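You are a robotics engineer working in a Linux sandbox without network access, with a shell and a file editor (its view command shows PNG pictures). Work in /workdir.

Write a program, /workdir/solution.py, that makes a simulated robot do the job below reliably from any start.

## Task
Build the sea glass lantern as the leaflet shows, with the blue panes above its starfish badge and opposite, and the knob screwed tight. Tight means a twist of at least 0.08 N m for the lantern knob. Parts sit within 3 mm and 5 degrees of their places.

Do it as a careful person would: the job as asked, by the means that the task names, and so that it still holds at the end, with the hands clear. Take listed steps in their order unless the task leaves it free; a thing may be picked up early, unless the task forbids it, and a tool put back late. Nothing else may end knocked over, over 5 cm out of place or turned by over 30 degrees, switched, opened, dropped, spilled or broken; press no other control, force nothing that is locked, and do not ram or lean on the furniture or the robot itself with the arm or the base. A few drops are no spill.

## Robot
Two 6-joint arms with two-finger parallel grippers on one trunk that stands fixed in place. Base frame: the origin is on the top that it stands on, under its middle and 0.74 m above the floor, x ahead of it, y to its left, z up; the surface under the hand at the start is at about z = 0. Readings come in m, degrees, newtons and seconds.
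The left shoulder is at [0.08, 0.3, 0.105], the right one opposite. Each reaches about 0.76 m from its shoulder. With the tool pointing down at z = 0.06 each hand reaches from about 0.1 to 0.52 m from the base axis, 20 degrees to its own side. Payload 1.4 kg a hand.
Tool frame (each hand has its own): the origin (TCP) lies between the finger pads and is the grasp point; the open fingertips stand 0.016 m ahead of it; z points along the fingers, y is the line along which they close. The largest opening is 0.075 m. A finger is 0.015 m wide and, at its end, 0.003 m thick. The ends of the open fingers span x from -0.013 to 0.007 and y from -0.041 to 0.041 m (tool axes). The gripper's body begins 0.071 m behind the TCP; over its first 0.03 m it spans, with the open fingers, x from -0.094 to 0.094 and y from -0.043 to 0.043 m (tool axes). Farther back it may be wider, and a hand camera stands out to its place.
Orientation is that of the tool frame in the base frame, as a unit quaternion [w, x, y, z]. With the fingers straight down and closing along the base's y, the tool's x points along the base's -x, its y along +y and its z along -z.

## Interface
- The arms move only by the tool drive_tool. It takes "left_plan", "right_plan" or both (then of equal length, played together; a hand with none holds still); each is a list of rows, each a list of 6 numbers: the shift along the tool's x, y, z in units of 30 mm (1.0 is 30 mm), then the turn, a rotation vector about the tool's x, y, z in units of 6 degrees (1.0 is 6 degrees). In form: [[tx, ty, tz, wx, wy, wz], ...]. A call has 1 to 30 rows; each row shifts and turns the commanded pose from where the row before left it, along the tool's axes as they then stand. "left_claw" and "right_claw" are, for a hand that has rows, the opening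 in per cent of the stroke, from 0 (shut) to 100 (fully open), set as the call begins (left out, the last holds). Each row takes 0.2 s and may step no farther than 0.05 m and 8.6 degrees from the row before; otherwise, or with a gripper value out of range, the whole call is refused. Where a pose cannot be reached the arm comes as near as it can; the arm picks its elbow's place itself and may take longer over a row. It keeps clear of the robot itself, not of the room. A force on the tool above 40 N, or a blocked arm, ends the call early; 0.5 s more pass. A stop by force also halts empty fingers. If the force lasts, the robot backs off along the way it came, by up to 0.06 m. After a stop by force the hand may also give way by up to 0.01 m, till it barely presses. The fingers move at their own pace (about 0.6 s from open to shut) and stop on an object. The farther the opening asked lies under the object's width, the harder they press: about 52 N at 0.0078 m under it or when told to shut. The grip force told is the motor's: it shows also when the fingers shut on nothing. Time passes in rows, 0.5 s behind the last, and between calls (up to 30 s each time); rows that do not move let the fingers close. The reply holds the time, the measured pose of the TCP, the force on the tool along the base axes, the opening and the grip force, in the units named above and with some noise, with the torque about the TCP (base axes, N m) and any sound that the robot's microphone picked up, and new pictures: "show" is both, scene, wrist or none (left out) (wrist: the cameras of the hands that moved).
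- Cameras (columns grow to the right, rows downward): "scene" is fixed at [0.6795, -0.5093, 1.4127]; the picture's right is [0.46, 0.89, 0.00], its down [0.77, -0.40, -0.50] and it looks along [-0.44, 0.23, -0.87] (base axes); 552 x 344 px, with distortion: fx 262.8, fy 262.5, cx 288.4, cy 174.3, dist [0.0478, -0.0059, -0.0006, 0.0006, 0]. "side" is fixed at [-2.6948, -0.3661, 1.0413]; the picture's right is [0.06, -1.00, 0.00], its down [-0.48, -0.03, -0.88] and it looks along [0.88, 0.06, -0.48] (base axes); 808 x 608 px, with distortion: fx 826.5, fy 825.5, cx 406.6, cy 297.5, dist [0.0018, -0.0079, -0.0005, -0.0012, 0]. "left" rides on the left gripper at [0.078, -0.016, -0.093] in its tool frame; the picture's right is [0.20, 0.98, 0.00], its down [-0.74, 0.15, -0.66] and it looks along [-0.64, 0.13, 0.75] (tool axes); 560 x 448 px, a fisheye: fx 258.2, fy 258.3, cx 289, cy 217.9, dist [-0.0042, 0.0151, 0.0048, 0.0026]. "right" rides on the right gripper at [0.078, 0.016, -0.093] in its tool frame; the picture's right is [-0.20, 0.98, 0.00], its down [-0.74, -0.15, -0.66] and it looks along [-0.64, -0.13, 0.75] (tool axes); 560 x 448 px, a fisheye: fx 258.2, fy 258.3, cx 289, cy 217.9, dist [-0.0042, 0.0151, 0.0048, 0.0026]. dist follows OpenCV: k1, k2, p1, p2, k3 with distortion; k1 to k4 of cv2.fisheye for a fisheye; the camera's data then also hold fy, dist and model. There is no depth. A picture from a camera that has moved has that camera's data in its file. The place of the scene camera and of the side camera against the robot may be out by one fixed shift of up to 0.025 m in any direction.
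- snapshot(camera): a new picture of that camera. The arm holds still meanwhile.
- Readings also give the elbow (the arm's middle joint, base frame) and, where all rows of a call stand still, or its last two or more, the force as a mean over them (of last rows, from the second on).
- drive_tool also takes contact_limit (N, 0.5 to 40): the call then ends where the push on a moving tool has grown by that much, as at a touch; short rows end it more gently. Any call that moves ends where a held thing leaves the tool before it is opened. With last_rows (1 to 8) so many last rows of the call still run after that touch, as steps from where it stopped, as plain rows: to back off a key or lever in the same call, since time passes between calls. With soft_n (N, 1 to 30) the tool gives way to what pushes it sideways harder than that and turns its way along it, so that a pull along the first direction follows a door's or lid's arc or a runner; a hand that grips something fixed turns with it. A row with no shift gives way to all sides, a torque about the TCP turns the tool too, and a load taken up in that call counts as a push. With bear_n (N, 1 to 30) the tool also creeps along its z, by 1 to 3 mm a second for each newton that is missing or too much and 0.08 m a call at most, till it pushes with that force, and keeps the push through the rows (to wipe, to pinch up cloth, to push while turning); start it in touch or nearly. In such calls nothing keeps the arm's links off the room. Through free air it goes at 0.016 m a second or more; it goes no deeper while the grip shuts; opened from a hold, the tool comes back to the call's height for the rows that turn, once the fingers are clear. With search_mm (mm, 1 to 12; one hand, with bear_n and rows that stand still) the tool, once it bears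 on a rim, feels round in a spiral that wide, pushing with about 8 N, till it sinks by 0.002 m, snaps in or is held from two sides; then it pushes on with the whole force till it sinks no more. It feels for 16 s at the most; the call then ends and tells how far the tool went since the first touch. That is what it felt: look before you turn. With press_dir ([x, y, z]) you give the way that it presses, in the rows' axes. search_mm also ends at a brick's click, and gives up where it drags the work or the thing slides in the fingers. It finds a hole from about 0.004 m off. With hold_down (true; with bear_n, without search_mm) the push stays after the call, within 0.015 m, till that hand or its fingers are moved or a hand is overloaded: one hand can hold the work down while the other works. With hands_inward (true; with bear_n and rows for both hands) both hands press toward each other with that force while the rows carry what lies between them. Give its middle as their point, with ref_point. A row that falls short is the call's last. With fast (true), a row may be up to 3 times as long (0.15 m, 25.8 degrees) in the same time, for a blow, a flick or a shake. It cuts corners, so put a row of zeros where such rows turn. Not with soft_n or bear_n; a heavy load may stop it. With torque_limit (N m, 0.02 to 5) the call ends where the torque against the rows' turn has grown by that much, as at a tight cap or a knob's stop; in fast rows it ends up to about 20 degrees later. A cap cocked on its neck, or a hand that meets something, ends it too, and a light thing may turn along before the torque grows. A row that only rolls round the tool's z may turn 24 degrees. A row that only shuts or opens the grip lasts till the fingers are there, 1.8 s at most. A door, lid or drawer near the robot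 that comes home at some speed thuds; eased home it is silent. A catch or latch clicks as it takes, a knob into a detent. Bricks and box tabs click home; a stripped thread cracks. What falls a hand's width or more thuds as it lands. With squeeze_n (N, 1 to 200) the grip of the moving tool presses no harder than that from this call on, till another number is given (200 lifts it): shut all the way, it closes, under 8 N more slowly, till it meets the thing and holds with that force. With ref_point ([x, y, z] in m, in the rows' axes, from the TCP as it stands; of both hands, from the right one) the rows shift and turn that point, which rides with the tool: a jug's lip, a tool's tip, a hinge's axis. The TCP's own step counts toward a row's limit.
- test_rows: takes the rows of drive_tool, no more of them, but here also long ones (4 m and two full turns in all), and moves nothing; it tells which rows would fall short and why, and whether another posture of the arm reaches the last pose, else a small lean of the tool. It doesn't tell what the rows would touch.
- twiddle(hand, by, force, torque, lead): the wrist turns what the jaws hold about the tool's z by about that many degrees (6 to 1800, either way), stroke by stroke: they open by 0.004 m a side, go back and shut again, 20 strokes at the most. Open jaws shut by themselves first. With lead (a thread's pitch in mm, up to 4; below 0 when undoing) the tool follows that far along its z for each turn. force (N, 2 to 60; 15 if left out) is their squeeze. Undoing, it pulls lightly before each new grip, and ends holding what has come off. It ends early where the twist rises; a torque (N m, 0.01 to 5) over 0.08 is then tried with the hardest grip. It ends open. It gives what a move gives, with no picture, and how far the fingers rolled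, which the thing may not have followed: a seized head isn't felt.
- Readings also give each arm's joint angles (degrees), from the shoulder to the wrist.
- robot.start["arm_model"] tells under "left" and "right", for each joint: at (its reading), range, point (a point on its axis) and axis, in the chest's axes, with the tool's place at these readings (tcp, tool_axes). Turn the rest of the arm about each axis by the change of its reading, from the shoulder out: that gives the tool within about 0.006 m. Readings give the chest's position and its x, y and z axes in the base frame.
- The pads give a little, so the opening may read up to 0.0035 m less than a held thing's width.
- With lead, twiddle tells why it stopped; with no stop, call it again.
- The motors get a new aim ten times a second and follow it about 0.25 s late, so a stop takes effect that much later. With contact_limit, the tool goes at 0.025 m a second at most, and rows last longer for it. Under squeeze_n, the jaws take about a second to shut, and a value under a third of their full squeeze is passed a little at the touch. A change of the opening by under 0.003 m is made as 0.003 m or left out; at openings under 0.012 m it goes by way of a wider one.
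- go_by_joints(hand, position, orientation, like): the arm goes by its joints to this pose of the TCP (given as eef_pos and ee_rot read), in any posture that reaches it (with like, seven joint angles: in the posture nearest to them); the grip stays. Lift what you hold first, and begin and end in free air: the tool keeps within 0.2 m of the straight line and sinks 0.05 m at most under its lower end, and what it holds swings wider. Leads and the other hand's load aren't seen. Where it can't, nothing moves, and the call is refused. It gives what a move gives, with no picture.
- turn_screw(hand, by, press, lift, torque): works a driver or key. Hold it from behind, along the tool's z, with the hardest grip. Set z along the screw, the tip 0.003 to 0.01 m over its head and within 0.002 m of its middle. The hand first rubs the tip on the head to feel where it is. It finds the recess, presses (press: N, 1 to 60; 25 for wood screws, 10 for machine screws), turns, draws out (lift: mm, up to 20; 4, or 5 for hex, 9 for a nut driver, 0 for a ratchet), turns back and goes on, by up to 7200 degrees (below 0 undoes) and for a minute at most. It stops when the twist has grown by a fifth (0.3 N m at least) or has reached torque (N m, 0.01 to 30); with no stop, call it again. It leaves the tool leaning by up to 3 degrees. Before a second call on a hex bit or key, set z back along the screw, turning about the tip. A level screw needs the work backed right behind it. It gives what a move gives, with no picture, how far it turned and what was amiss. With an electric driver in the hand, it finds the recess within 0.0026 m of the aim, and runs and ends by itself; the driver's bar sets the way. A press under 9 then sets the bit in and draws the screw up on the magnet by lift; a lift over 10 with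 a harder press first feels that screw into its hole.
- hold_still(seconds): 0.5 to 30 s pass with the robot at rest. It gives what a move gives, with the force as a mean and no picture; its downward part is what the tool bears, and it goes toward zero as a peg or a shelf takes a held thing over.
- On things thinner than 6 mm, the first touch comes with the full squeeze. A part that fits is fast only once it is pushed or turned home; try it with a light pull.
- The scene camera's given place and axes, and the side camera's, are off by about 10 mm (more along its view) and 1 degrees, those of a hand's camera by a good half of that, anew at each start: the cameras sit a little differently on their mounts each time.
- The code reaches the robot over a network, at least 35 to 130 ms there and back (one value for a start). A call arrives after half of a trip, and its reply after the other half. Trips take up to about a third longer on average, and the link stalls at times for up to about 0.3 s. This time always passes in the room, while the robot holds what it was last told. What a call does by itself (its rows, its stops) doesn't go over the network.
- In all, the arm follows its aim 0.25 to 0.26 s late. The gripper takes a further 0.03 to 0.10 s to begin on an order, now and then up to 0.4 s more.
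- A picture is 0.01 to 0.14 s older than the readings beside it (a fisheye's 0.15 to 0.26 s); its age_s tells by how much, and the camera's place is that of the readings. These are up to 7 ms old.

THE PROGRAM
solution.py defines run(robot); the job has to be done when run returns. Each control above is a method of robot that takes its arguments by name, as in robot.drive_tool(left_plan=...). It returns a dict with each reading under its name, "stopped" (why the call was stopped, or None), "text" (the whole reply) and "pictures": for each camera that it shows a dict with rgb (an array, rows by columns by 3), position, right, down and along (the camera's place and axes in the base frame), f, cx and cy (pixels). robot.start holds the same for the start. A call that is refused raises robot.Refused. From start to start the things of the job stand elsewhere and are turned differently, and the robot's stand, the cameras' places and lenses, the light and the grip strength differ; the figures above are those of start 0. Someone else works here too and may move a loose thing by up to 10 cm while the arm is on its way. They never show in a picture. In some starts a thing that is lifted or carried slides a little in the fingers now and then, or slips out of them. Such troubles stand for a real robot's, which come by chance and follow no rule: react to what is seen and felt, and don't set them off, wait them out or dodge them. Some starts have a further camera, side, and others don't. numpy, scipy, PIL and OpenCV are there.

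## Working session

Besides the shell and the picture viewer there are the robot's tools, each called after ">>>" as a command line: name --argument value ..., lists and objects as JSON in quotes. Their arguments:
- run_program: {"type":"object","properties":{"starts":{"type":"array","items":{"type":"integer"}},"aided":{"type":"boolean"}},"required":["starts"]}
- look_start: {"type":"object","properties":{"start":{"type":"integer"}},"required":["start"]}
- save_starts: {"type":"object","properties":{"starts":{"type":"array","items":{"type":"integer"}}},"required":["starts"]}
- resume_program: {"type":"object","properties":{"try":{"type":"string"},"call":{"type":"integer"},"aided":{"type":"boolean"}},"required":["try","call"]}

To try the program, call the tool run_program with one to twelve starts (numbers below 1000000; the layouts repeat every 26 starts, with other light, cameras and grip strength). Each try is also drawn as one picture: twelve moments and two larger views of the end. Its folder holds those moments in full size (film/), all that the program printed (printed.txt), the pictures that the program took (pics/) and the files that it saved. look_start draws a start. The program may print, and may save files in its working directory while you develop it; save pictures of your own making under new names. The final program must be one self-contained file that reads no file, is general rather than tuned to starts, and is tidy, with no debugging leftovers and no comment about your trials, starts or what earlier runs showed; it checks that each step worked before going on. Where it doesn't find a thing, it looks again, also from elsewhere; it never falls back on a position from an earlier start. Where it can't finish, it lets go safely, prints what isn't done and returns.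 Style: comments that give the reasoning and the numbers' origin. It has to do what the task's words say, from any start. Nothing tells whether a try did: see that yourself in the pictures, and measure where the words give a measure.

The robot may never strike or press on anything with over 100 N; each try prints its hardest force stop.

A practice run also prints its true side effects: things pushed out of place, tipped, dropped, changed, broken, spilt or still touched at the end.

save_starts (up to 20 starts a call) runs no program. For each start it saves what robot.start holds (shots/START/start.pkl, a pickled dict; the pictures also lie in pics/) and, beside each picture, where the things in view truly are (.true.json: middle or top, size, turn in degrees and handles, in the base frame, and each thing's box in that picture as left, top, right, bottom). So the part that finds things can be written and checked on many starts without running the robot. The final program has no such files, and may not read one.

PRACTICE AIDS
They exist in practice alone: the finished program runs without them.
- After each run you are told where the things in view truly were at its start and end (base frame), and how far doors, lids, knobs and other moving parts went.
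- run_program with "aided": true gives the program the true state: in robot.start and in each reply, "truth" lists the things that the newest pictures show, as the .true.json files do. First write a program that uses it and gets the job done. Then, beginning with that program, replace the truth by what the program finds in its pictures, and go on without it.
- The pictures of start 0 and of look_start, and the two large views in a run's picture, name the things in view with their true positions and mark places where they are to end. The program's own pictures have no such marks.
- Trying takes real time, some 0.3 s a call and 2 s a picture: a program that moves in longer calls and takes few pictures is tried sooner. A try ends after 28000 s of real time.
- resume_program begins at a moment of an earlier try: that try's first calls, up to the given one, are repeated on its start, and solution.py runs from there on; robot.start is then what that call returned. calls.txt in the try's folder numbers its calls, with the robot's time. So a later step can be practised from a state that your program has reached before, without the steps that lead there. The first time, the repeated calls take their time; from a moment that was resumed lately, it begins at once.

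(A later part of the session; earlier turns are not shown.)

```bash
cd /workdir; ls; cmp solution.py final_v2.py && echo same; wc -l solution.py; ls runs | tail -14; grep -n hold_still runs/047_*/calls.txt | head -40
```

```text
ba.py
build.py
cal1.pkl
cal1b.pkl
cal1c.pkl
cal3.pkl
cal3b.pkl
col.pkl
crop.py
dev.py
dev0.py
dev1.py
dev2.py
ed.py
exp
feas.py
final_v1.py
final_v2.py
lint.py
log.txt
lz.py
mont.py
old
pics
plot.py
runs
shapefit.py
shapes_dev.py
shots
solution.py
src
start0
sum.py
t.py
t10.py
t11.py
t12.py
t13.py
t14.py
t15.py
t16.py
t17.py
t18.py
t19.py
t2.py
t20.py
t21.py
t22.py
t23.py
t24.py
t25.py
t26.py
t27.py
t28.py
t29.py
t3.py
t30.py
t31.py
t32.py
t33.py
t34.py
t35.py
t36.py
t37.py
t38.py
t39.py
t4.py
t40.py
t41.py
t42.py
t43.py
t44.py
t45.py
t46.py
t47.py
t48.py
t49.py
t5.py
t50.py
t51.py
t52.py
t53.py
t54.py
t55.py
t56.py
t57.py
t58.py
t59.py
t6.py
t60.py
t61.py
t62.py
t63.py
t64.py
t65.py
t66.py
t67.py
t68.py
t69.py
t7.py
t70.py
t71.py
t8.py
t9.py
tab.py
trials.py
v
zoom.py
zp.py
same
2665 solution.py
045_start1126
046_start1135
047_start1144
047_start1145
047_start1147
047_start1148
047_start1150
047_start1151
047_start1153
047_start1156
047_start1159
047_start1162
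047_start1164
047_start1167
runs/047_start1147/calls.txt:278:278 622.2 s hold_still
runs/047_start1147/calls.txt:341:341 769.3 s hold_still
runs/047_start1162/calls.txt:452:452 1067.5 s hold_still
runs/047_start1162/calls.txt:474:474 1110.3 s hold_still
runs/047_start1162/calls.txt:491:491 1144.5 s hold_still
runs/047_start1167/calls.txt:156:156 370.7 s hold_still
runs/047_start1167/calls.txt:159:159 374.8 s hold_still
runs/047_start1167/calls.txt:407:407 933.7 s hold_still
```

```bash
cd /workdir; cat src/o_job.py
```

```text
# ----------------------------------------------------------------------------------------------
# The job, in the leaflet's order.
# ----------------------------------------------------------------------------------------------

DETOUR = 25         # what it costs to lay a part down and grip it anew
TRIES = 10          # for each step
TWIST = 0.11        # N m: the 0.08 asked for, and the noise of the torque reading


class Job:
    def __init__(self, robot):
        self.world = World(robot.start)
        self.planner = Planner(self.world, robot.start)
        self.arm = Arm(robot, self.world, self.planner)
        self.mover = Mover(self.world, self.arm)
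        self.kit = None
        self.random = np.random.default_rng(0)
        self.todo, self.fitted = [], []

    # Choosing grips, and places to lay a part down.

    def free_spots(self, thing):
        """The two roomiest level places within easy reach, between the arm's foot and the kit."""
        world, foot = self.world, self.world.chain.points[0]
        x, y = np.meshgrid(*[np.arange(-0.4, 0.4, 0.015)] * 2)
        spots = np.c_[x.ravel(), y.ravel(), 0 * x.ravel()] + foot * (1, 1, 0)
        known = ConvexHull(np.vstack([foot] + [apply(top.pose(), top.shape.corners)
                                               for top, _, _ in world.floors])[:, :2]).equations
        spots = spots[(spots[:, :2] @ known[:, :2].T + known[:, 2]).max(1) < -20 * MM]
        spots[:, 2] = world.floor(spots)
        radius = thing.shape.radius
        steps = np.ptp([world.floor(spots + (radius + 10 * MM) * rot(EZ * a * DEG)[:, 0])
                        for a in range(0, 360, 30)] + [spots[:, 2]], axis=0)
        spots = spots[(steps == 0) & (spots[:, 2] <= BOARD * MM)]
        room = np.min([shape.distance(apply(inv(T), spots + (0, 0, 0.06)))
                       for shape, T in self.planner.fixed], 0) - 0.04
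        for other in set(world.things) - {thing}:
            points = apply(other.pose(), other.shape.cloud)
            points = thin(points[other.shape.loose | (points[:, 2] > (BOARD + 4) * MM), :2], 10 * MM)
            room = np.minimum(room, np.linalg.norm(spots[:, None, :2] - points, axis=2).min(1, initial=1))
        reach = np.linalg.norm((spots - foot)[:, :2], axis=1)
        worth = np.minimum(room - radius, 0.07) - 0.4 * np.abs(reach - 0.29)
        worth[room < radius + 15 * MM] = -np.inf
        chosen = []
        while len(chosen) < 2 and np.isfinite(worth).any():
            chosen.append(spots[worth.argmax()])
            worth[np.linalg.norm(spots - chosen[-1], axis=1) < 0.08] = -np.inf
        return chosen

    def rests(self, thing, handling, unsteady=False):
        """Where a part can be laid down: in its empty racks, or on free spots. Low over the table
        the hand turns a part by 80 degrees at most, so a round one may have to be let go unsteady,
        at 20 or 110 degrees, from where it tips upright or onto its side."""
        rests, shape = [], thing.shape
        tilts = {POST: (90,), PANE: ()}.get(handling, shape.tilts[:2])
        if unsteady:
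            tilts = () if shape.period else (20, 110) + shape.tilts[2:]
        elif handling in (POST, PANE):
            name, seats, depth = ("post", POST_SEATS, 16) if handling is POST else ("pane", PANE_SEATS, 14)
            rests = [Seat(self.kit.racks[name], local, depth) for local in seats]
            others = [other for other in self.world.things if other is not thing and other.shape.loose]
            rests = [rest for rest in rests
                     if all(np.linalg.norm(rest.miss(other)) > 25 * MM for other in others)]
        poses = [shape.resting(yaw, tilt) for tilt in tilts
                 for yaw in range(0, 360 if tilt % 180 else max(shape.period, 1), 30)]
        return rests + [Seat(None, shift(*spot) @ T) for spot in self.free_spots(thing) for T in poses]

    def choose(self, thing, handling, seat, failures):
        """The grip to take, how far to lift, and where to go then: to the seat, or to a rest from
        which there is a grip for the seat. After failures the costs are mixed up, so that the same
        is not tried again, and the margins are smaller."""
        planner, grips, leeway = self.planner, handling.grips, min(failures, 3)

        def rate(goal):
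            return rate_seat(planner, thing, goal, handling, grips, leeway)[0].min(0)

        if not thing.shape.period:      # a round part's y axis is taken level
            thing.turn(spin(heading(thing.pose()[2, :2])))
        miss, lift = seat.miss(thing), handling.lift
        if np.hypot(*miss[:2]) < 20 * MM:       # it is stuck on the way into its seat
            lift = max(lift, seat.clear + 4 * MM - miss[2])
        start = rate_grips(planner, thing, thing.pose(), handling, grips, leeway, lift)[0]
        end = np.where(handling.final, rate(seat), np.inf)
        costs = handling.costs + 2 * failures * self.random.random(len(grips))
        stops, goals, turns = [start.min(0), end], [None, seat], turns_of(thing.shape)
        # Rests are weighed if the direct way is dear, and unsteady ones if there is no other.
        reserves = [(2 * DETOUR, False), (10 * DETOUR, True)]
        for _ in range(40):
            stops[0] = start.min(0)
            legs = np.array(stops)[:, None] + stops + costs
            length, after = dijkstra(legs.min(2) + DETOUR, indices=1, return_predecessors=True)
            if reserves and length[0] > reserves[0][0]:
                goals += self.rests(thing, handling, reserves.pop(0)[1])
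                stops += map(rate, goals[len(stops):])
                continue
            if not np.isfinite(length[0]):
                break
            k = legs[0, after[0]].argmin()
            turn = start[:, k].argmin()
            room = self.mover.aside(thing.pose() @ turns[turn] @ grips[k], handling.open)[2]
            if room > (1 - leeway / 3) * MM:
                debug("choose", thing.name, "cost %.1f" % (length[0] - DETOUR), "tilt %.0f" % (angle_between(grips[k][:3, 2], -EZ) * np.sign(grips[k][0, 2])), "height %.0f x %.0f" % (grips[k][2, 3] / MM, grips[k][0, 3] / MM), "goal", after[0], goals[after[0]].pose()[:3, 2:].T.ravel().round(2))
                thing.turn(turns[turn])
                return grips[k], lift, goals[after[0]]
            start[turn, k] = np.inf
        raise Trouble(f"the hand finds no way to take the {thing.name} to its place")

    def park(self, thing, handling):
        """Lays the held part down where that is easiest. If the fingers stand out beyond it, it
        has to be let go a little above the table."""
        for gap in (0, 4 * MM, 9 * MM):
            hold = self.mover.hold(thing)[None]
            rests = [Seat(None, shift(z=gap) @ rest.local) if gap else rest
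                     for rest in self.rests(thing, handling) if not (gap and rest.frame)]
            costs = np.array([rate_seat(self.planner, thing, rest, handling, hold, 2)[0].min()
                              for rest in rests])
            for k in np.argsort(costs)[:min(2, np.isfinite(costs).sum())]:
                with suppress(Trouble):
                    self.mover.put(thing, handling, rests[k])
                if not self.arm.held:
                    return
        raise Trouble(f"no place to lay the {thing.name} down")

    def take_out(self, thing, handling):
        """Takes a part out of a tight spot by whatever grip fits, and lays it down in the open.
        A square one may be gripped somewhat askew."""
        tight, turns = handling.tight, turns_of(thing.shape)
        rolls = np.array([0, -20, 20] if thing.shape.period else [0])
        grips = np.concatenate([spin(roll) @ tight.grips for roll in rolls])
        costs = rate_grips(self.planner, thing, thing.pose(), tight, grips, 2, tight.lift)[0]
        costs += np.add.outer(np.abs(rolls) / 10, tight.costs).ravel() + 3 * self.random.random(costs.shape)
        for turn, k in zip(*np.unravel_index(np.argsort(costs, None)[:40], costs.shape)):
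            hand = thing.pose() @ turns[turn] @ grips[k]
            if np.isfinite(costs[turn, k]) and self.mover.aside(hand, tight.open)[2] > 0:
                debug("take out", thing.name, "cost %.1f" % costs[turn, k], "grip", grips[k][:3].round(3).tolist())
                thing.turn(turns[turn])
                self.mover.pick(thing, tight, grips[k], tight.lift, 0.6)
                self.park(thing, handling)
                return

    # Fitting one part.

    def seated(self, thing, seat):
        """Whether the last picture shows the part in its seat."""
        return thing in self.world.things and not self.arm.held \
            and thing.fit.seen > 8 and thing.fit.match > 0.7 and seat.holds(thing)

    def release(self, handling):
        self.arm.open(max(handling.open, self.arm.opening))
        with suppress(Trouble):
            self.mover.withdraw()

    def recover(self, thing, handling, seat, regrip):
        """Looks for where things are now. A part that is still held gets one more try as it is."""
        arm, kit = self.arm, self.kit
        if not arm.held:
            self.release(handling)
        kit.refind(kit.base)
        if arm.held and regrip:
            self.park(thing, handling)
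        if not arm.held:
            if thing.parent in kit.racks.values():
                kit.refind(thing.parent)
            kit.refind(thing, [seat.pose()])

    def bring(self, thing, handling, seat, failures):
        """Takes a part to its seat, laying it down on the way as often as its grips need."""
        for _ in range(5):
            goal = seat
            if not self.arm.held:
                try:
                    hold, lift, goal = self.choose(thing, handling, seat, failures)
                except Trouble:
                    if handling.tight and failures > 1:
                        self.take_out(thing, handling)
                    raise
                self.mover.pick(thing, handling, hold, lift, 0.6 if failures else 0.75)
            self.mover.put(thing, handling, goal, 6 + 2 * failures,
                           self.catches if goal.frame is self.kit.roof else None)
            if goal is seat:
                break
            self.kit.refind(thing)
        # A post or a pane can wedge a centimetre short of home, which shows only from the side.
        if handling in (POST, PANE) or not self.seated(thing, seat):
            self.kit.inspect(thing)
            debug_miss("inspected", thing, seat)
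        if not self.seated(thing, seat):
            raise Trouble("it does not sit in its place")

    def fit(self, thing, handling, seat):
        debug("=====", thing.name)
        for count in range(TRIES):
            try:
                if count:
                    self.recover(thing, handling, seat, count % 2 == 0)
                elif thing.shape.radius < SMALL:
                    self.kit.refind(thing)      # how a small part lies shows only from near by
                if not self.seated(thing, seat):
                    self.bring(thing, handling, seat, count)
                thing.hand_over(seat.frame)
                return
            except Trouble as trouble:
                debug("TROUBLE", trouble)
                reason = trouble
        raise Trouble(f"{thing.name}: {reason}")

    # The knob.

    def knob_height(self):
        """Looks, and tells how far the knob is over the roof's cap."""
        knob, roof = self.kit.knob, self.kit.roof
        roof.loosen(slack(roof, (1, 1, 0.3), (0.3, 0.3, 1)))        # its play in the frame
        self.world.jostle(roof)
        self.arm.look(roof)
        return (inv(roof.pose()) @ knob.pose())[2, 3] - CAP * MM

    def catches(self, knob, seat, offset, _):
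        """Sets the knob on the stud. If the thread has caught, a light pull lifts the roof too."""
        mover, roof = self.mover, self.kit.roof
        mover.nudge_to(knob, seat, np.r_[offset, -0.5 * MM])
        debug("landed", self.knob_height() / MM)
        resting, before = roof.local, seat.pose(z=-0.5 * MM)
        mover.nudge_to(knob, seat, np.r_[offset, 6 * MM])
        roof.loosen(slack(roof, (0.5, 0.5, 3), 1.5))
        height = self.knob_height()
        debug("pulled", height / MM, "roof", (roof.local[2, 3] - resting[2, 3]) / MM)
        roof.put(self.kit.base, resting, slack(roof, 0.5, 0.3))
        # It stands 7.5 mm high in the thread and 10 mm on the stud. Cocked, it only hooks on.
        if height > 9 * MM or seat.skew(knob) > 8:
            return False
        self.arm.nudge(knob.pose()[:3, 3], (before - knob.pose())[:3, 3])
        return True

    def sweep(self):
        """The grip and the headings for a stroke round the knob, of up to 105 degrees. The less the
        hand leans, the less the soft wrist has to bear."""
        knob, planner = self.kit.knob, self.planner
        headings, strokes = np.arange(180, -180, -5), []
        for tilt in (30, 35, 40, 45):
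            hands = np.array([shift(*knob.pose()[:3, 3]) @ spin(a) @ grip(tilt, 9) for a in headings])
            q, reached = planner.solve(hands, leeway=-1)
            reached &= planner.clearance(q, 45 * MM, planner.obstacles([knob])) > 2 * MM
            for first, last in np.flatnonzero(np.diff(np.r_[0, reached, 0])).reshape(-1, 2):
                count = min(last - first, 22)
                strokes.append((count - 0.4 * tilt, tilt, headings[(first + last - count) // 2:][:count]))
        _, tilt, headings = max(strokes, key=lambda stroke: stroke[0], default=(0, 0, []))
        if len(headings) < 7:
            raise Trouble("the arm has no room to turn the knob")
        debug("sweep", headings[0], headings[-1], tilt)
        return grip(tilt, 9), headings

    def screw(self):
        """The hand cannot stand upright over the lantern, so it swings round the knob, leaning,
        stroke by stroke. The thread has 6 turns of 1 mm. Once the knob is tight the pads slip on
        it, at 0.007 N m for each newton of squeeze, which spares the thread. They would soon walk
        off it, so the twist is read every 35 degrees."""
        arm, mover, base, knob = self.arm, self.mover, self.kit.base, self.kit.knob
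        hold, headings = self.sweep()
        legs = np.array_split(np.arange(1, len(headings)), (len(headings) + 5) // 7)

        def hands():
            """Swinging round the base's axis draws the loose roof toward the middle."""
            axis = apply(base.pose(), (inv(base.pose()) @ knob.pose())[2, 3] * EZ)
            return np.array([shift(*axis) @ spin(a) @ hold for a in headings])

        middle = len(headings) // 2
        knob.turn(spin(headings[middle] - heading(knob.pose()[:3, 0])))
        mover.reach(knob, KNOB, hold)
        arm.follow(self.planner.solve(hands())[0][middle::-1], rest=2, touching=True)
        # The reading holds the joints' friction too, some 0.07 N m, which free strokes show.
        free, tight, turned, height = [[0.07] for _ in legs], 0, 0, self.knob_height()
        while tight < 2:
            if turned > 10 * 360:
                raise Trouble("the knob does not come tight")
            mover.centre(hands()[0])
            mover.clasp(knob, KNOB, 30 if turned < 7.5 * 360 else 45)
            route = self.planner.solve(hands())[0]
            for leg, readings in zip(legs, free):
                # A push of 1.5 N keeps the roof down.
                arm.follow([q + arm.strain(q, -1.5 * EZ) for q in route[leg]], rest=2, touching=True)
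                turned += 5 * len(leg)
                torque = arm.reply["right_torque"][2]
                debug("leg", leg[0], "torque", torque, "over %.2f" % (torque - np.median(readings)))
                if height < 3.5 * MM and torque - np.median(readings) > TWIST:
                    tight += 1
                    break
                tight = 0
                readings.append(torque)
            arm.follow(route[leg[-1] - 1::-1], rest=2, touching=True, wait=2, right_claw=arm.claw(42 * MM))
            arm.anchor()
            knob.loosen(slack(knob, 0.5, 0.5))
            height = self.knob_height()
            debug("stroke", turned, "torque", torque, "height %.1f" % (height / MM), "match %.2f" % knob.fit.match, "roof", self.kit.roof.local[:2, 3] / MM)
        arm.follow(route[1:middle], touching=True)

    def tighten(self):
        for count in range(3):
            try:
                if count:
                    self.release(KNOB)
                    self.kit.refind(self.kit.base)
                self.screw()
                return self.release(KNOB)
            except Trouble as trouble:
                debug("TROUBLE", trouble)
                reason = trouble
        self.release(KNOB)
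        raise reason

    # The whole.

    def steps(self):
        """Each seat, with the like parts that can go there and their handling. Far seats come
        before near ones, which would be in the arm's way. The heights are those measured on the
        built lantern."""
        kit, base, foot = self.kit, self.kit.base, self.world.chain.points[0]

        def outward(items):
            return sorted(items, key=lambda item: np.linalg.norm((item.pose()[:3, 3] - foot)[:2]))

        steps = [([kit.holder], HOLDER, Seat(base, shift(z=DECK * MM), entry=6)),
                 ([kit.candle], CANDLE, Seat(kit.holder, shift(z=3 * MM), entry=19))]
        sockets = [Seat(base, shift(x * PITCH * MM, y * PITCH * MM, 14.6 * MM), entry=17.4)
                   for x, y in CORNERS]
        posts = outward(kit.posts)[::-1]
        steps += [(posts, POST, seat) for seat in outward(sockets)[::-1]]
        # A pane has to pass between the posts' pins before it meets their grooves.
        for colour, turns in (("blue", (0, 180)), ("green", (90, 270))):
            slots = [Seat(base, spin(turn) @ shift(0, -PITCH * MM, DECK * MM), entry=95, clear=105, drop=50)
                     for turn in turns]
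            panes = outward(pane for pane in kit.panes if colour in pane.name)
            steps += [(panes, PANE, seat) for seat in outward(slots)[::-1]]
        return steps + [([kit.frame], FRAME, Seat(base, shift(z=127 * MM), entry=10)),
                        ([kit.roof], ROOF, Seat(base, shift(z=129 * MM), entry=8)),
                        ([kit.knob], KNOB, Seat(kit.roof, shift(z=(CAP + 7.5) * MM), entry=2.5))]

    def handiest(self, parts, handling, seat):
        """The first of some like parts that the hand has a way for."""
        for thing in parts[:-1]:
            with suppress(Trouble):
                self.choose(thing, handling, seat, 0)
                return thing
        return parts[-1]

    def find_kit(self):
        self.kit = Kit(self.world, self.arm)
        self.todo = self.steps()

    def build(self):
        while self.todo:
            parts, handling, seat = self.todo[0]
            thing = self.handiest(parts, handling, seat)
            self.fit(thing, handling, seat)
            parts.remove(thing)
            self.fitted.append((thing, self.todo.pop(0)[2]))
            debug_save(self, str(13 - len(self.todo)))
        self.tighten()

    def astray(self):
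        """The parts under the knob that a last look from two sides finds out of place."""
        self.kit.inspect(self.kit.base)
        debug("last look", *["%s %.0f %.2f %.1f %.1f;" % (t.name.split()[-1], t.fit.seen, t.fit.match, np.linalg.norm(s.miss(t, t.shape.middle)) / MM, s.skew(t)) for t, s in self.fitted])
        return [thing.name for thing, seat in self.fitted[:-1]
                if not seat.holds(thing) or thing.fit.seen > 15 and thing.fit.match < 0.4]

    def leave(self):
        """Lays down what is still held, and takes the hand well clear of the lantern."""
        arm, thing = self.arm, self.arm.held
        if thing:
            handling = self.todo[0][1]
            with suppress(Trouble):
                self.park(thing, handling)
            if arm.held:        # then straight down, till it bears on something
                height = apply(thing.pose(), thing.shape.corners)[:, 2].min()
                with suppress(Trouble):
                    arm.slide(shift(z=-height) @ self.world.tool.pose(), 5 * MM, contact_limit=8)
                thing.hand_over(None)
                self.release(handling)
        if self.kit:
            self.kit.survey(SURVEY[:1])


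def run(robot):
    job = Job(robot)
    try:
        job.find_kit()
        job.build()
        debug("DONE")
        for name in job.astray():
            print(f"Not done: the {name} no longer sits in its place")
    except Exception as trouble:        # whatever it is, the hand must not be left gripping
        debug("GAVE UP", trouble, "" if isinstance(trouble, Trouble) else __import__("traceback").format_exc())
        counts = Counter(parts[0].name for parts, _, _ in job.todo)
        left = [f"fit {count} x {name}" for name, count in counts.items()] if job.kit else ["fit the parts"]
        print(f"Stopped: {trouble}. Not done:", ", ".join(left + ["tighten the knob"]))
    try:
        job.leave()
    except Exception as trouble:
        print(f"The hand may not be clear of the lantern: {trouble}")
```

```bash
cd /workdir; cat src/k_arm.py
```

```text
# ----------------------------------------------------------------------------------------------
# Driving the right arm.
# ----------------------------------------------------------------------------------------------

class Trouble(Exception):
    """A step did not go as it should."""


class Arm:
    """The joints are springs with dry friction. Rows go on from the pose last commanded, so that
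    pose is kept track of, and each joint's command is led by what friction and weight take off."""
    STIFFNESS = np.array([300, 380, 380, 16, 20, 11]) * DEG        # N m per degree (measured)

    def __init__(self, robot, world, planner):
        self.robot, self.world, self.planner = robot, world, planner
        self.chain, self.tool = world.chain, world.tool
        self.aim = self.tool.q.copy()       # the joint angles of the commanded pose
        self.lead = np.zeros(6)             # the part of them that is meant for friction
        self.lag = np.array([0.03, 0.12, 0.04, 0.6, 0.6, 0.6])     # degrees that friction takes
        self.droop = np.zeros(6)            # and that weight adds; both are learnt on the way
        self.reply = robot.start
        self.held, self.grasp = None, 0.0   # the thing in the fingers, and their opening on it

    @property
    def opening(self):
        return self.reply["right_grip_width"]

    @property
    def load(self):
        return self.held and (self.held.shape, self.held.local)

    def take(self, reply):
        self.reply = reply
        self.world.note(reply)

    def send(self, rows, **options):
        try:
            self.take(self.robot.drive_tool(right_plan=np.round(rows, 5).tolist(), **options))
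        except self.robot.Refused as refusal:
            self.relax()
            raise Trouble(f"a move was refused ({refusal})") from None
        debug_call(self, rows, options)
        stopped = self.reply["stopped"]
        # Friction and a light push leave a large joint under 2 degrees off its aim.
        if not stopped and np.abs(self.tool.q - self.aim)[:3].max() > 3.5:
            stopped = "the arm fell short of its aim"
        if stopped:
            self.relax()
            self.take(self.robot.hold_still(seconds=1))     # fingers that lost their load shut
            debug_call(self, [], {"hold": 1})
        if self.held and self.opening < self.grasp / 2:
            thing, self.held = self.held, None
            self.world.lose(thing)
            raise Trouble(f"the {thing.name} slipped out of the fingers")
        if stopped:
            raise Trouble(stopped)

    def anchor(self):
        """Rows are relative, so the pose commanded drifts off the one kept track of, by some 2 mm
        in 50 calls. An absolute order sets it anew."""
        T, like = self.chain.links(self.aim)[0], np.array(self.reply["right_joint angles"])
        like[self.chain.used] = self.aim
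        x, y, z, w = Rotation.from_matrix(T[:3, :3]).as_quat()
        with suppress(self.robot.Refused):
            self.take(self.robot.go_by_joints(hand="right", position=T[:3, 3].tolist(),
                                              orientation=[w, x, y, z], like=like.tolist()))
            debug_call(self, [], {"sync": 1})

    def relax(self):
        """Commands the pose at which the arm stands, so that it presses on nothing."""
        self.aim, self.lead = self.tool.q.copy(), np.zeros(6)
        self.anchor()

    def run(self, aims, rest=0, **options):
        """Commands these joint angles, one for each row, and then stands for some rows. A call
        takes 30 rows, in units of 30 mm and 6 degrees."""
        poses = self.chain.links(np.vstack([self.aim, *aims]))[0]
        rows = [to_twist(inv(a) @ b) / np.repeat([30 * MM, 6 * DEG], 3)
                for a, b in zip(poses, poses[1:])] + [np.zeros(6)] * rest
        for first in range(0, len(rows), 30):
            if len(aims):
                self.aim = aims[min(first + 30, len(aims)) - 1]
            last = first + 30 >= len(rows)
            self.send(rows[first:first + 30],
                      **{k: v for k, v in options.items() if last or k != "show"})

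    def follow(self, route, pace=35 * MM, rest=1, touching=False, wait=0, **options):
        """Goes along straight lines in joint space, by this much for each row, and by less than
        the 8.6 degrees that a row may turn."""
        aims, at = [self.aim] * (1 + wait), self.tool.q
        for goal in route:
            move, at = goal - at, goal
            self.lead = np.where(np.abs(move) > 0.1, self.lag * np.sign(move),
                                 self.lead.clip(-0.6 * self.lag, 0.6 * self.lag))
            ends = aims[-1], goal + self.lead - self.droop
            way = self.chain.links(np.linspace(*ends, 9))[0]
            steps = np.array([to_twist(inv(a) @ b) for a, b in zip(way, way[1:])])
            count = 8 * max(np.linalg.norm(steps[:, :3], axis=1).max() / pace,
                            np.linalg.norm(steps[:, 3:], axis=1).max() / min(7.5 * DEG, pace / 0.2))
            aims += list(np.linspace(*ends, int(max(count, np.abs(move).max() / 10)) + 2)[1:])
        self.run(aims[1:], rest, **options)
        if not touching:
            miss = (np.abs(move) > 0.5) * (self.tool.q - at).clip(-0.3, 0.3)
            debug_trail(self, move, pace)
            self.droop += 0.25 * miss
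            self.lag[3:] = (self.lag - 0.08 * miss * np.sign(move))[3:].clip(0.2, 1)

    def straight(self, goals, step=10 * MM):
        """The joint angles along straight lines through poses of the tool."""
        start, poses = self.tool.pose(), []
        for goal in np.reshape(goals, (-1, 4, 4)):
            twist = to_twist(inv(start) @ goal)
            count = int(max(np.linalg.norm(twist[:3]) / step, np.linalg.norm(twist[3:]) / (4 * DEG)))
            poses += [blend(start, goal, (k + 1) / (count + 1)) for k in range(count + 1)]
            start = goal
        route = [self.tool.q]
        for T in poses:
            route.append(self.planner.nearest(T, route[-1]))
            miss = to_twist(inv(T) @ self.tool.pose_at(route[-1]))
            if np.linalg.norm(miss[:3]) > 2 * MM or np.linalg.norm(miss[3:]) > 6 * DEG:
                raise Trouble("the arm cannot go straight there")
        return route[1:]

    def slide(self, goals, pace=12 * MM, **options):
        self.follow(self.straight(goals, pace), 1.2 * pace, **options)

    def nudge(self, point, step, rest=3, **options):
        """Shifts a point that rides on the tool with the three large joints alone, which follow
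        to 0.5 mm, while friction holds the wrist."""
        q = self.tool.q
        move = np.linalg.solve(self.planner.lever(q, apply(inv(self.tool.pose()), point))[1], step)
        lead = np.r_[np.where(np.abs(move) > 0.05, self.lag[:3] * np.sign(move), self.lead[:3]), 0, 0, 0]
        goal = np.r_[self.aim[:3] + move + (lead - self.lead)[:3], (q - self.droop)[3:]]
        self.lead = lead
        count = int(np.linalg.norm(step) / (2 * MM)) + 1
        self.run(np.linspace(self.aim, goal, count + 1)[1:], rest, **options)

    def strain(self, q, force):
        """By how many degrees the joints give way when the tool pushes with a force."""
        J = self.chain.jacobian(q + self.tool.bend(q), self.tool.mount)[1]
        return J[:3].T @ force / DEG / self.STIFFNESS

    def travel(self, goal, opening=None, **options):
        """Goes to joint angles by a free way; empty fingers take the opening on the way."""
        self.anchor()
        wide = max(self.opening, opening or 0)
        for margin in (20 * MM, 10 * MM):
            route = self.planner.path(self.tool.q, goal, wide, self.load, margin)
            if route is not None:
                break
        else:
            raise Trouble("no free way")
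        if opening is not None:
            options["right_claw"] = self.claw(opening)
        self.follow(route, **options)

    def claw(self, opening):
        return float(np.clip(100 * opening / STROKE, 0, 100))

    def open(self, opening):
        self.held = None
        self.run([], 2, right_claw=self.claw(opening))

    def shut(self, squeeze):
        self.run([], 6, right_claw=0, squeeze_n=squeeze)

    def look(self, *doubted):
        """Learns from the picture of the last call, or from a new one."""
        if "right" not in (self.reply.get("pictures") or {}):
            self.run([], 2, show="wrist")
        shot = self.world.shot(self.reply)
        self.world.observe(shot, doubted)
        debug_look(self, shot)
        return shot
```

```bash
cd /workdir; python - <<'E'
import glob,cv2,numpy as np
fs=sorted(glob.glob('runs/047_*/film.png'))
ims=[]
for f in fs:
    im=cv2.imread(f); h,w=im.shape[:2]
    c=im[600:, w//2+70:w-60]
    c=cv2.resize(c,(480,int(480*c.shape[0]/c.shape[1])))
    cv2.putText(c,f.split('/')[1][9:],(5,22),0,0.8,(0,0,255),2)
    ims.append(c)
H=min(i.shape[0] for i in ims)
ims=[i[:H] for i in ims]
m=np.vstack([np.hstack(ims[k:k+4]) for k in range(0,12,4)])
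cv2.imwrite('v/m047.png',m); print(m.shape)
E
sed -n 425,500p runs/047_start1162/calls.txt | cut -c1-200; cat runs/047_start1162/printed.txt; ls runs/047_start1162 runs/047_start1162/pics | tail -30; ls exp
```

```text
(1128, 1920, 3)
425 1002.4 s drive_tool
426 1005.2 s drive_tool
427 1007.7 s drive_tool
428 1010.1 s drive_tool
429 1012.5 s drive_tool
430 1018.5 s drive_tool
431 1019.3 s go_by_joints
432 1020.3 s drive_tool
433 1022.9 s drive_tool
434 1025.3 s drive_tool
435 1027.8 s drive_tool
436 1030.3 s drive_tool
437 1036.5 s drive_tool
438 1037.4 s go_by_joints
439 1038.4 s drive_tool
440 1041.0 s drive_tool
441 1043.4 s drive_tool
442 1045.8 s drive_tool
443 1048.3 s drive_tool
444 1054.1 s drive_tool
445 1054.9 s go_by_joints
446 1055.9 s drive_tool
447 1058.7 s drive_tool
448 1061.1 s drive_tool
449 1063.6 s drive_tool
450 1065.0 s drive_tool
451 1065.8 s go_by_joints
452 1067.5 s hold_still
453 1068.7 s drive_tool
454 1070.7 s drive_tool
455 1071.6 s go_by_joints
456 1073.9 s drive_tool
457 1074.9 s go_by_joints
458 1078.8 s drive_tool
459 1080.0 s go_by_joints
460 1082.7 s drive_tool
461 1084.4 s drive_tool
462 1086.4 s drive_tool
463 1089.8 s drive_tool
464 1090.8 s drive_tool
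465 1094.0 s drive_tool
466 1096.5 s drive_tool
467 1099.6 s drive_tool
468 1100.4 s go_by_joints
469 1101.4 s drive_tool
470 1104.0 s drive_tool
471 1106.4 s drive_tool
472 1107.9 s drive_tool
473 1108.7 s go_by_joints
474 1110.3 s hold_still
475 1111.8 s drive_tool
476 1113.8 s drive_tool
477 1114.7 s go_by_joints
478 1118.2 s drive_tool
479 1119.2 s go_by_joints
480 1123.1 s drive_tool
481 1124.3 s go_by_joints
482 1127.0 s drive_tool
483 1128.8 s drive_tool
484 1130.7 s drive_tool
485 1134.1 s drive_tool
486 1135.2 s drive_tool
487 1138.2 s drive_tool
488 1140.6 s drive_tool
489 1142.1 s drive_tool
490 1142.9 s go_by_joints
491 1144.5 s hold_still
492 1145.7 s drive_tool
493 1147.8 s drive_tool
494 1148.6 s go_by_joints
495 1151.7 s drive_tool
Stopped: the arm fell short of its aim. Not done: tighten the knob
508_right.json
508_right.png
510_right.json
510_right.png
512_right.json
512_right.png
514_right.json
514_right.png
515_right.json
515_right.png
518_right.json
518_right.png
523_right.json
523_right.png
530_right.json
530_right.png
533_right.json
533_right.png
535_right.json
535_right.png
537_right.json
537_right.png
538_right.json
538_right.png
541_right.json
541_right.png
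548_right.json
548_right.png
550_right.json
550_right.png
x1.py
x10.py
x11.py
x12.py
x13.py
x14.py
x15.py
x16.py
x2.py
x3.py
x4.py
x5.py
x6.py
x7.py
x8.py
x9.py
```

View /workdir/v/m047.png

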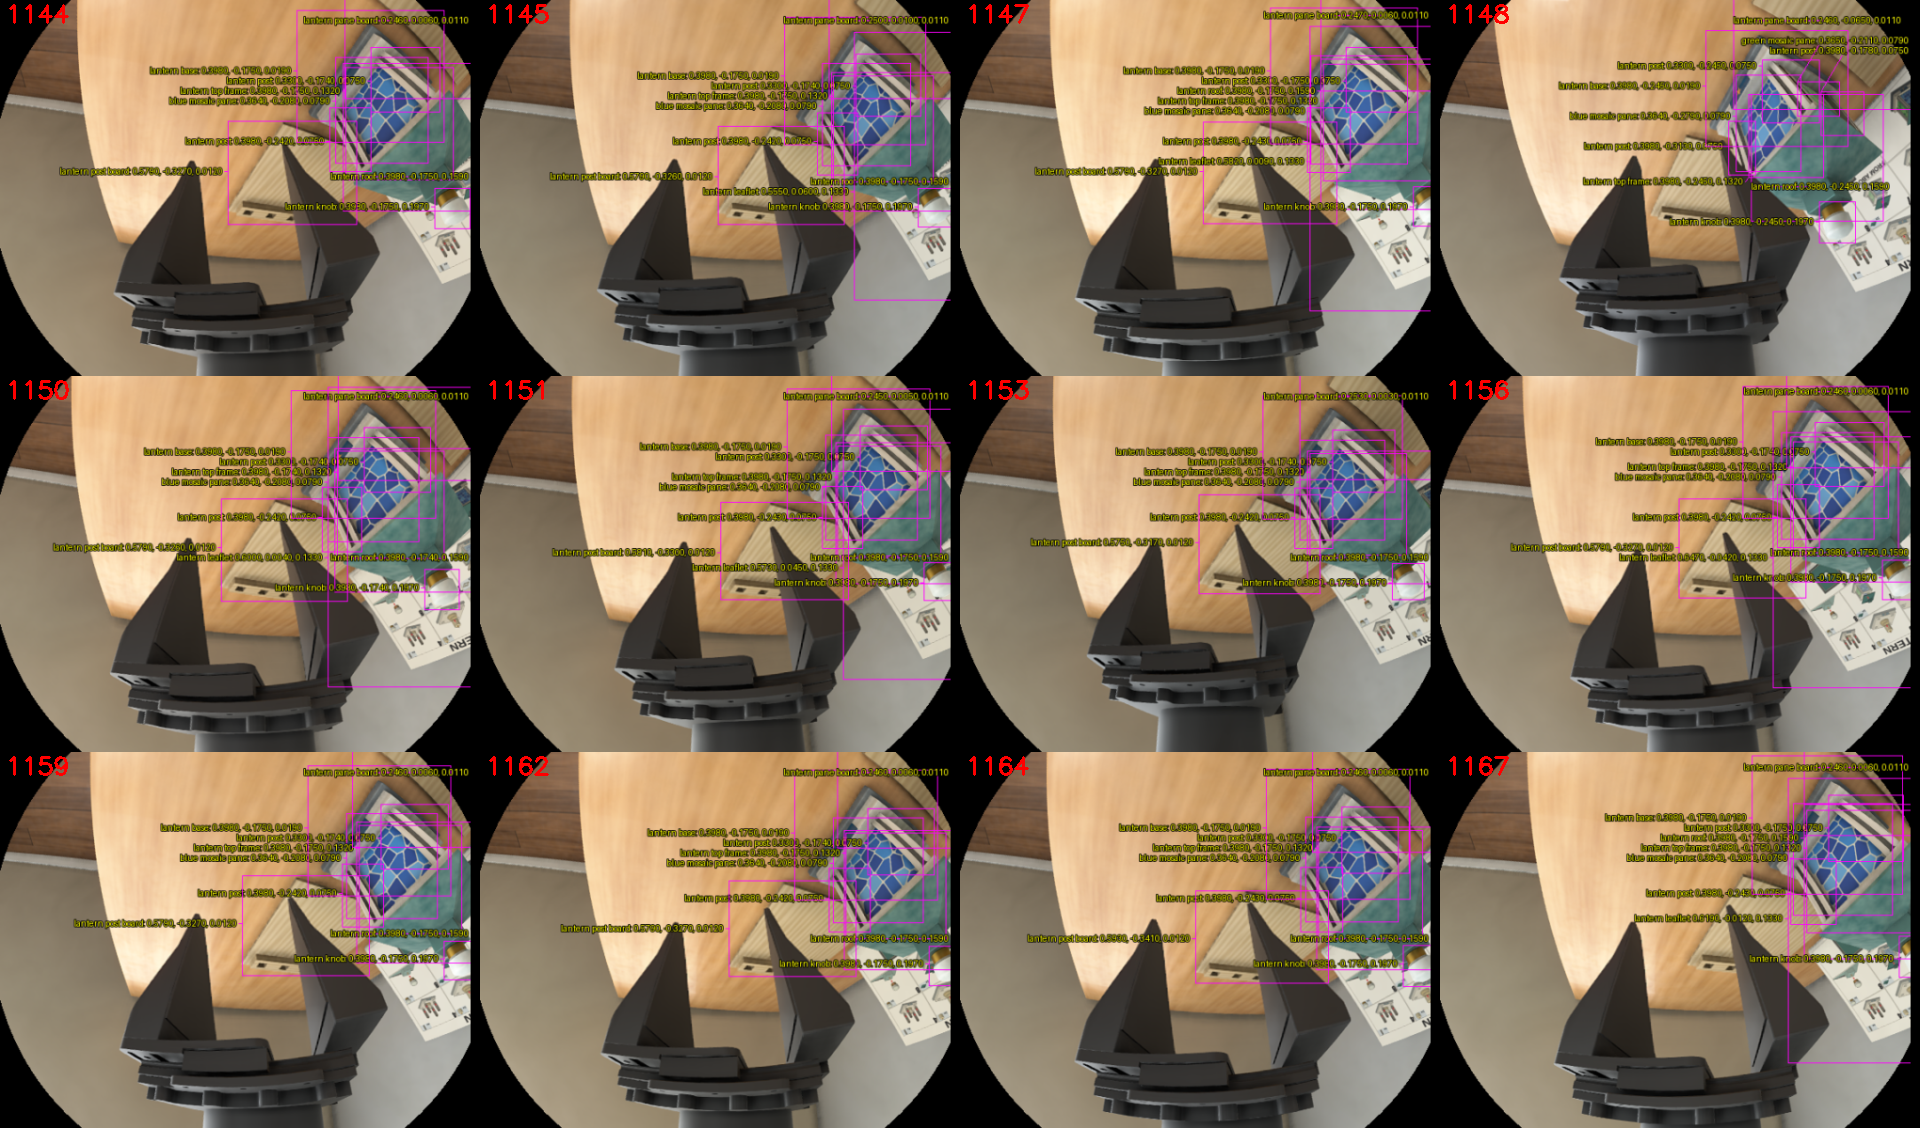

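```bash
cd /workdir; cat > exp/probe.py <<'E'
def run(robot):
    s = robot.start
    print("STOPPED:", s.get("stopped"))
    print(s.get("text", "")[:900])
E
cp exp/probe.py solution.py; cat src/z_debug.py; cat build.py
```

```text
import time as _time
np.set_printoptions(precision=2, suppress=True, linewidth=200)
_log = open("log.txt", "a")
_count = [0, 0]


def debug(*a):
    print(*a, file=_log, flush=True)


def debug_call(arm, rows, options):
    r = arm.reply
    _count[0] += 1
    print(_count[0], r["time"], *arm.tool.q.round(3), *arm.aim.round(3), *r.get("right_mean force", r["right_ft_force"]), *r["right_torque"], file=open("state.txt", "a"))
    text = [l for l in r["text"].split("\n") if l and not l.startswith(("left_", "right_", "chest", "time", "right joints", "left joints", "stops so"))]
    debug("  #%d t%.0f rows %d" % (_count[0], r["time"], len(rows)), " ".join("%s=%s" % (k[:7], v if not isinstance(v, float) else round(v, 1)) for k, v in options.items() if k not in ("show", "press_dir")),
          "F", np.array(r.get("right_mean force", r["right_ft_force"])).round(0), "w %.1f/%.0f" % (r["right_grip_width"] * 1e3, r["right_gripper_force"]), "dq", (arm.tool.q - arm.aim).round(1), " | ".join(dict.fromkeys(text))[:130])


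def debug_look(arm, shot):
    _count[1] += 1
    im = cv2.resize(shot.picture.rgb[..., ::-1].astype("u1"), None, fx=2, fy=2, interpolation=cv2.INTER_CUBIC)
    line = ""
    for t in arm.world.things:
        f = t.fit
        if f.seen > 8:
            line += " %s %.2f" % (t.name.split()[-1][:5], f.match) + ("(%.1f)" % (np.linalg.norm(f.step[:3]) * 1e3) if np.linalg.norm(f.step[:3]) > 0.001 else "")
        if hasattr(f, "outline"):
            for p, m in zip(f.outline.pixels, f.misses):
                cv2.circle(im, tuple(((p + 0.5) * 32 - 8).astype(int)), 16, (0, 255, 0) if abs(m) < 1 else (0, 0, 255), -1, cv2.LINE_AA, 4)
    cv2.imwrite("L%03d.jpg" % _count[1], im)
    debug("   L%d" % _count[1], line)
    import pickle
    pickle.dump(dict(call=_count[0], q=shot.q, camera=arm.world.camera.pose(), mount=arm.world.camera.local, opening=arm.opening, truth=arm.reply.get("truth"),
                     data={k: (np.asarray(v, "u1") if k == "rgb" else v) for k, v in arm.reply["pictures"]["right"].items()},
                     things=[(t.name, t.pose()) for t in arm.world.things]), open("L%03d.pkl" % _count[1], "wb"))


def debug_trail(arm, move, pace):
    print(_count[0], pace, *move.round(2), *(arm.tool.q - arm.aim).round(3), *arm.tool.q.round(1), *(arm.lead - arm.droop).round(3), file=open("trail.txt", "a"))


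def debug_save(job, name):
    import pickle
    class P(pickle.Pickler):
        def persistent_id(self, o):
            if o is job.arm.robot:
                return "robot"
            if isinstance(o, type) and globals().get(o.__name__) is o and o.__module__ == __name__:
                return o.__name__
        def reducer_override(self, o):
            if not isinstance(o, type) and type(o).__module__ == __name__ and not isinstance(o, Exception):
                return object.__new__, (type(o),), o.__dict__
            return NotImplemented
    P(open("ck_%s.pkl" % name, "wb")).dump((job, _count))
    debug("CHECKPOINT", name, "call", _count[0])


def debug_load(robot, path):
    import pickle
    class U(pickle.Unpickler):
        def persistent_load(self, k):
            return robot if k == "robot" else globals()[k]
    job, _count[:] = U(open(path, "rb")).load()
    debug("RESUMED", path, "dq", job.world.chain.read(robot.start) - job.world.tool.q)
    return job


def debug_miss(tag, thing, seat):
    T, H = thing.belief.relation(seat.frame, thing)
    R = rotvec(T[:3, :3] @ seat.local[:3, :3].T) / DEG
    debug("ST", tag, (seat.miss(thing) / MM).round(1), R.round(1), "sd", (np.sqrt(np.diag(H @ thing.belief.cov @ H.T)) / MM)[:3].round(1))


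def debug_wide(thing, fit, wide, scale):
    print(_count[1] + 1, thing.name.split()[-1], "held" if thing.parent is not None and thing.parent.name == "hand" else "free", scale, "seen %.0f match %.2f %.2f score %.1f %.1f" % (fit.seen, fit.match, wide.match, fit.score, wide.score),
          (to_twist(inv(fit.pose) @ wide.pose) / np.repeat([MM, DEG], 3)).round(1), "TAKEN" * bool(wide.match > max(0.7, fit.match) and wide.score > 1.05 * fit.score + 4), file=open("wide.txt", "a"))


def debug_misses(fit, misses):
    fit.misses = misses
"""build.py [final|extra.py ...]: joins src/[a-y]_*.py into solution.py"""
import glob,sys,re
text=''.join(open(f).read() for f in sorted(glob.glob('/workdir/src/[a-y]_*.py')))
if sys.argv[1:]==['final']:
    text=''.join(l for l in text.splitlines(True) if not re.match(r'\s*debug(_\w+)?\(',l))
else:
    text+=open('/workdir/src/z_debug.py').read()+''.join('\n\n'+open(f).read() for f in sys.argv[1:])
compile(text,'solution.py','exec')
open('/workdir/solution.py','w').write(text)
print(len(text.splitlines()),'lines')
```

>>> resume_program --try "047_start1162" --call 450

```text
start 1162: the program ran to its end; ended at 1065 s after 0 calls; force stops 0; side effects: none; picture: runs/048_start1162/film.png
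truly, at the start (base frame, m): lantern post middle [0.587, -0.454, 0.069], turned -45.0 degrees; lantern post middle [0.626, -0.414, 0.069], turned -45.0 degrees; lantern post middle [0.666, -0.375, 0.069], turned -45.0 degrees; lantern post middle [0.706, -0.335, 0.069], turned -45.0 degrees; blue mosaic pane middle [0.253, 0.117, 0.055], turned -45.0 degrees; green mosaic pane middle [0.134, -0.001, 0.055], turned -45.0 degrees; green mosaic pane middle [0.214, 0.078, 0.055], turned -45.0 degrees; blue mosaic pane middle [0.174, 0.038, 0.055], turned -45.0 degrees; brass candle holder middle [0.175, -0.097, 0.019], turned 68.0 degrees; battery candle middle [0.26, -0.115, 0.037], turned -45.0 degrees; lantern top frame middle [0.319, -0.004, 0.013], turned -45.0 degrees; lantern roof middle [0.576, -0.265, 0.039], turned -45.0 degrees; lantern knob middle [0.431, -0.334, 0.024], turned -22.0 degrees; lantern base middle [0.398, -0.175, 0.019], turned -45.0 degrees; lantern post board middle [0.578, -0.327, 0.012], turned -45.0 degrees; lantern pane board middle [0.246, 0.006, 0.011], turned -45.0 degrees
truly, at the end (base frame, m): lantern post middle [0.33, -0.175, 0.075], turned 45.0 degrees; lantern post middle [0.398, -0.243, 0.075], turned 45.0 degrees; lantern post middle [0.398, -0.107, 0.075], turned 45.0 degrees; lantern post middle [0.466, -0.175, 0.075], turned 45.0 degrees; blue mosaic pane middle [0.364, -0.208, 0.079], turned 134.0 degrees; green mosaic pane middle [0.432, -0.209, 0.079], turned -136.0 degrees; green mosaic pane middle [0.365, -0.14, 0.079], turned -136.0 degrees; blue mosaic pane middle [0.432, -0.141, 0.079], turned 134.0 degrees; brass candle holder middle [0.398, -0.174, 0.043], turned -8.0 degrees; battery candle middle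 [0.398, -0.173, 0.065], turned -159.0 degrees; lantern top frame middle [0.398, -0.175, 0.132], turned -46.0 degrees; lantern roof middle [0.398, -0.175, 0.159], turned -47.0 degrees; lantern knob middle [0.398, -0.175, 0.197], turned -8.0 degrees; lantern base middle [0.398, -0.175, 0.019], turned -45.0 degrees; lantern leaflet middle [0.619, -0.005, 0.133], turned -46.0 degrees; lantern pane board middle [0.246, 0.006, 0.011], turned -45.0 degrees
STOPPED: None
time: 1065.0
left_eef_pos: [0.3086, 0.2965, 0.1299]
left_ee_rot: [0.004, -0.005, 1.0, -0.004]
left_ft_force: [0.2, -0.9, -0.1]
left_torque: [-0.03, 0.02, 0.02]
left_grip_width: 0.0749
left_gripper_force: 0.1
left_joint angles: [0.3, 4.0, 0.0, 99.2, 76.3, 89.5, 0.9]
left_elbow: [0.099, 0.3001, 0.3679]
right_eef_pos: [0.3981, -0.1749, 0.2063]
right_ee_rot: [0.257, -0.072, 0.964, 0.007]
right_ft_force: [-0.8, -0.2, -0.4]
right_torque: [-0.01, -0.01, 0.03]
right_grip_width: 0.0419
right_gripper_force: 0.1
right_joint angles: [22.6, 4.4, 0.0, 83.4, 63.5, 98.2, 11.9]
right_elbow: [0.0971, -0.2841, 0.3681]
right hand out of reach, approached as far as the arm can: row 1 (row 1: the arm can't take that pose from this posture; short by 0.0 m and 3.0 degrees)
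right joints allow a turn about the tool's z of: [110.0, -130.0]
chest position: [0.0, 0.0, 0.1051]
chest axes: [[1.0, 0.0, 0.0], [0.0, 1.0,
```

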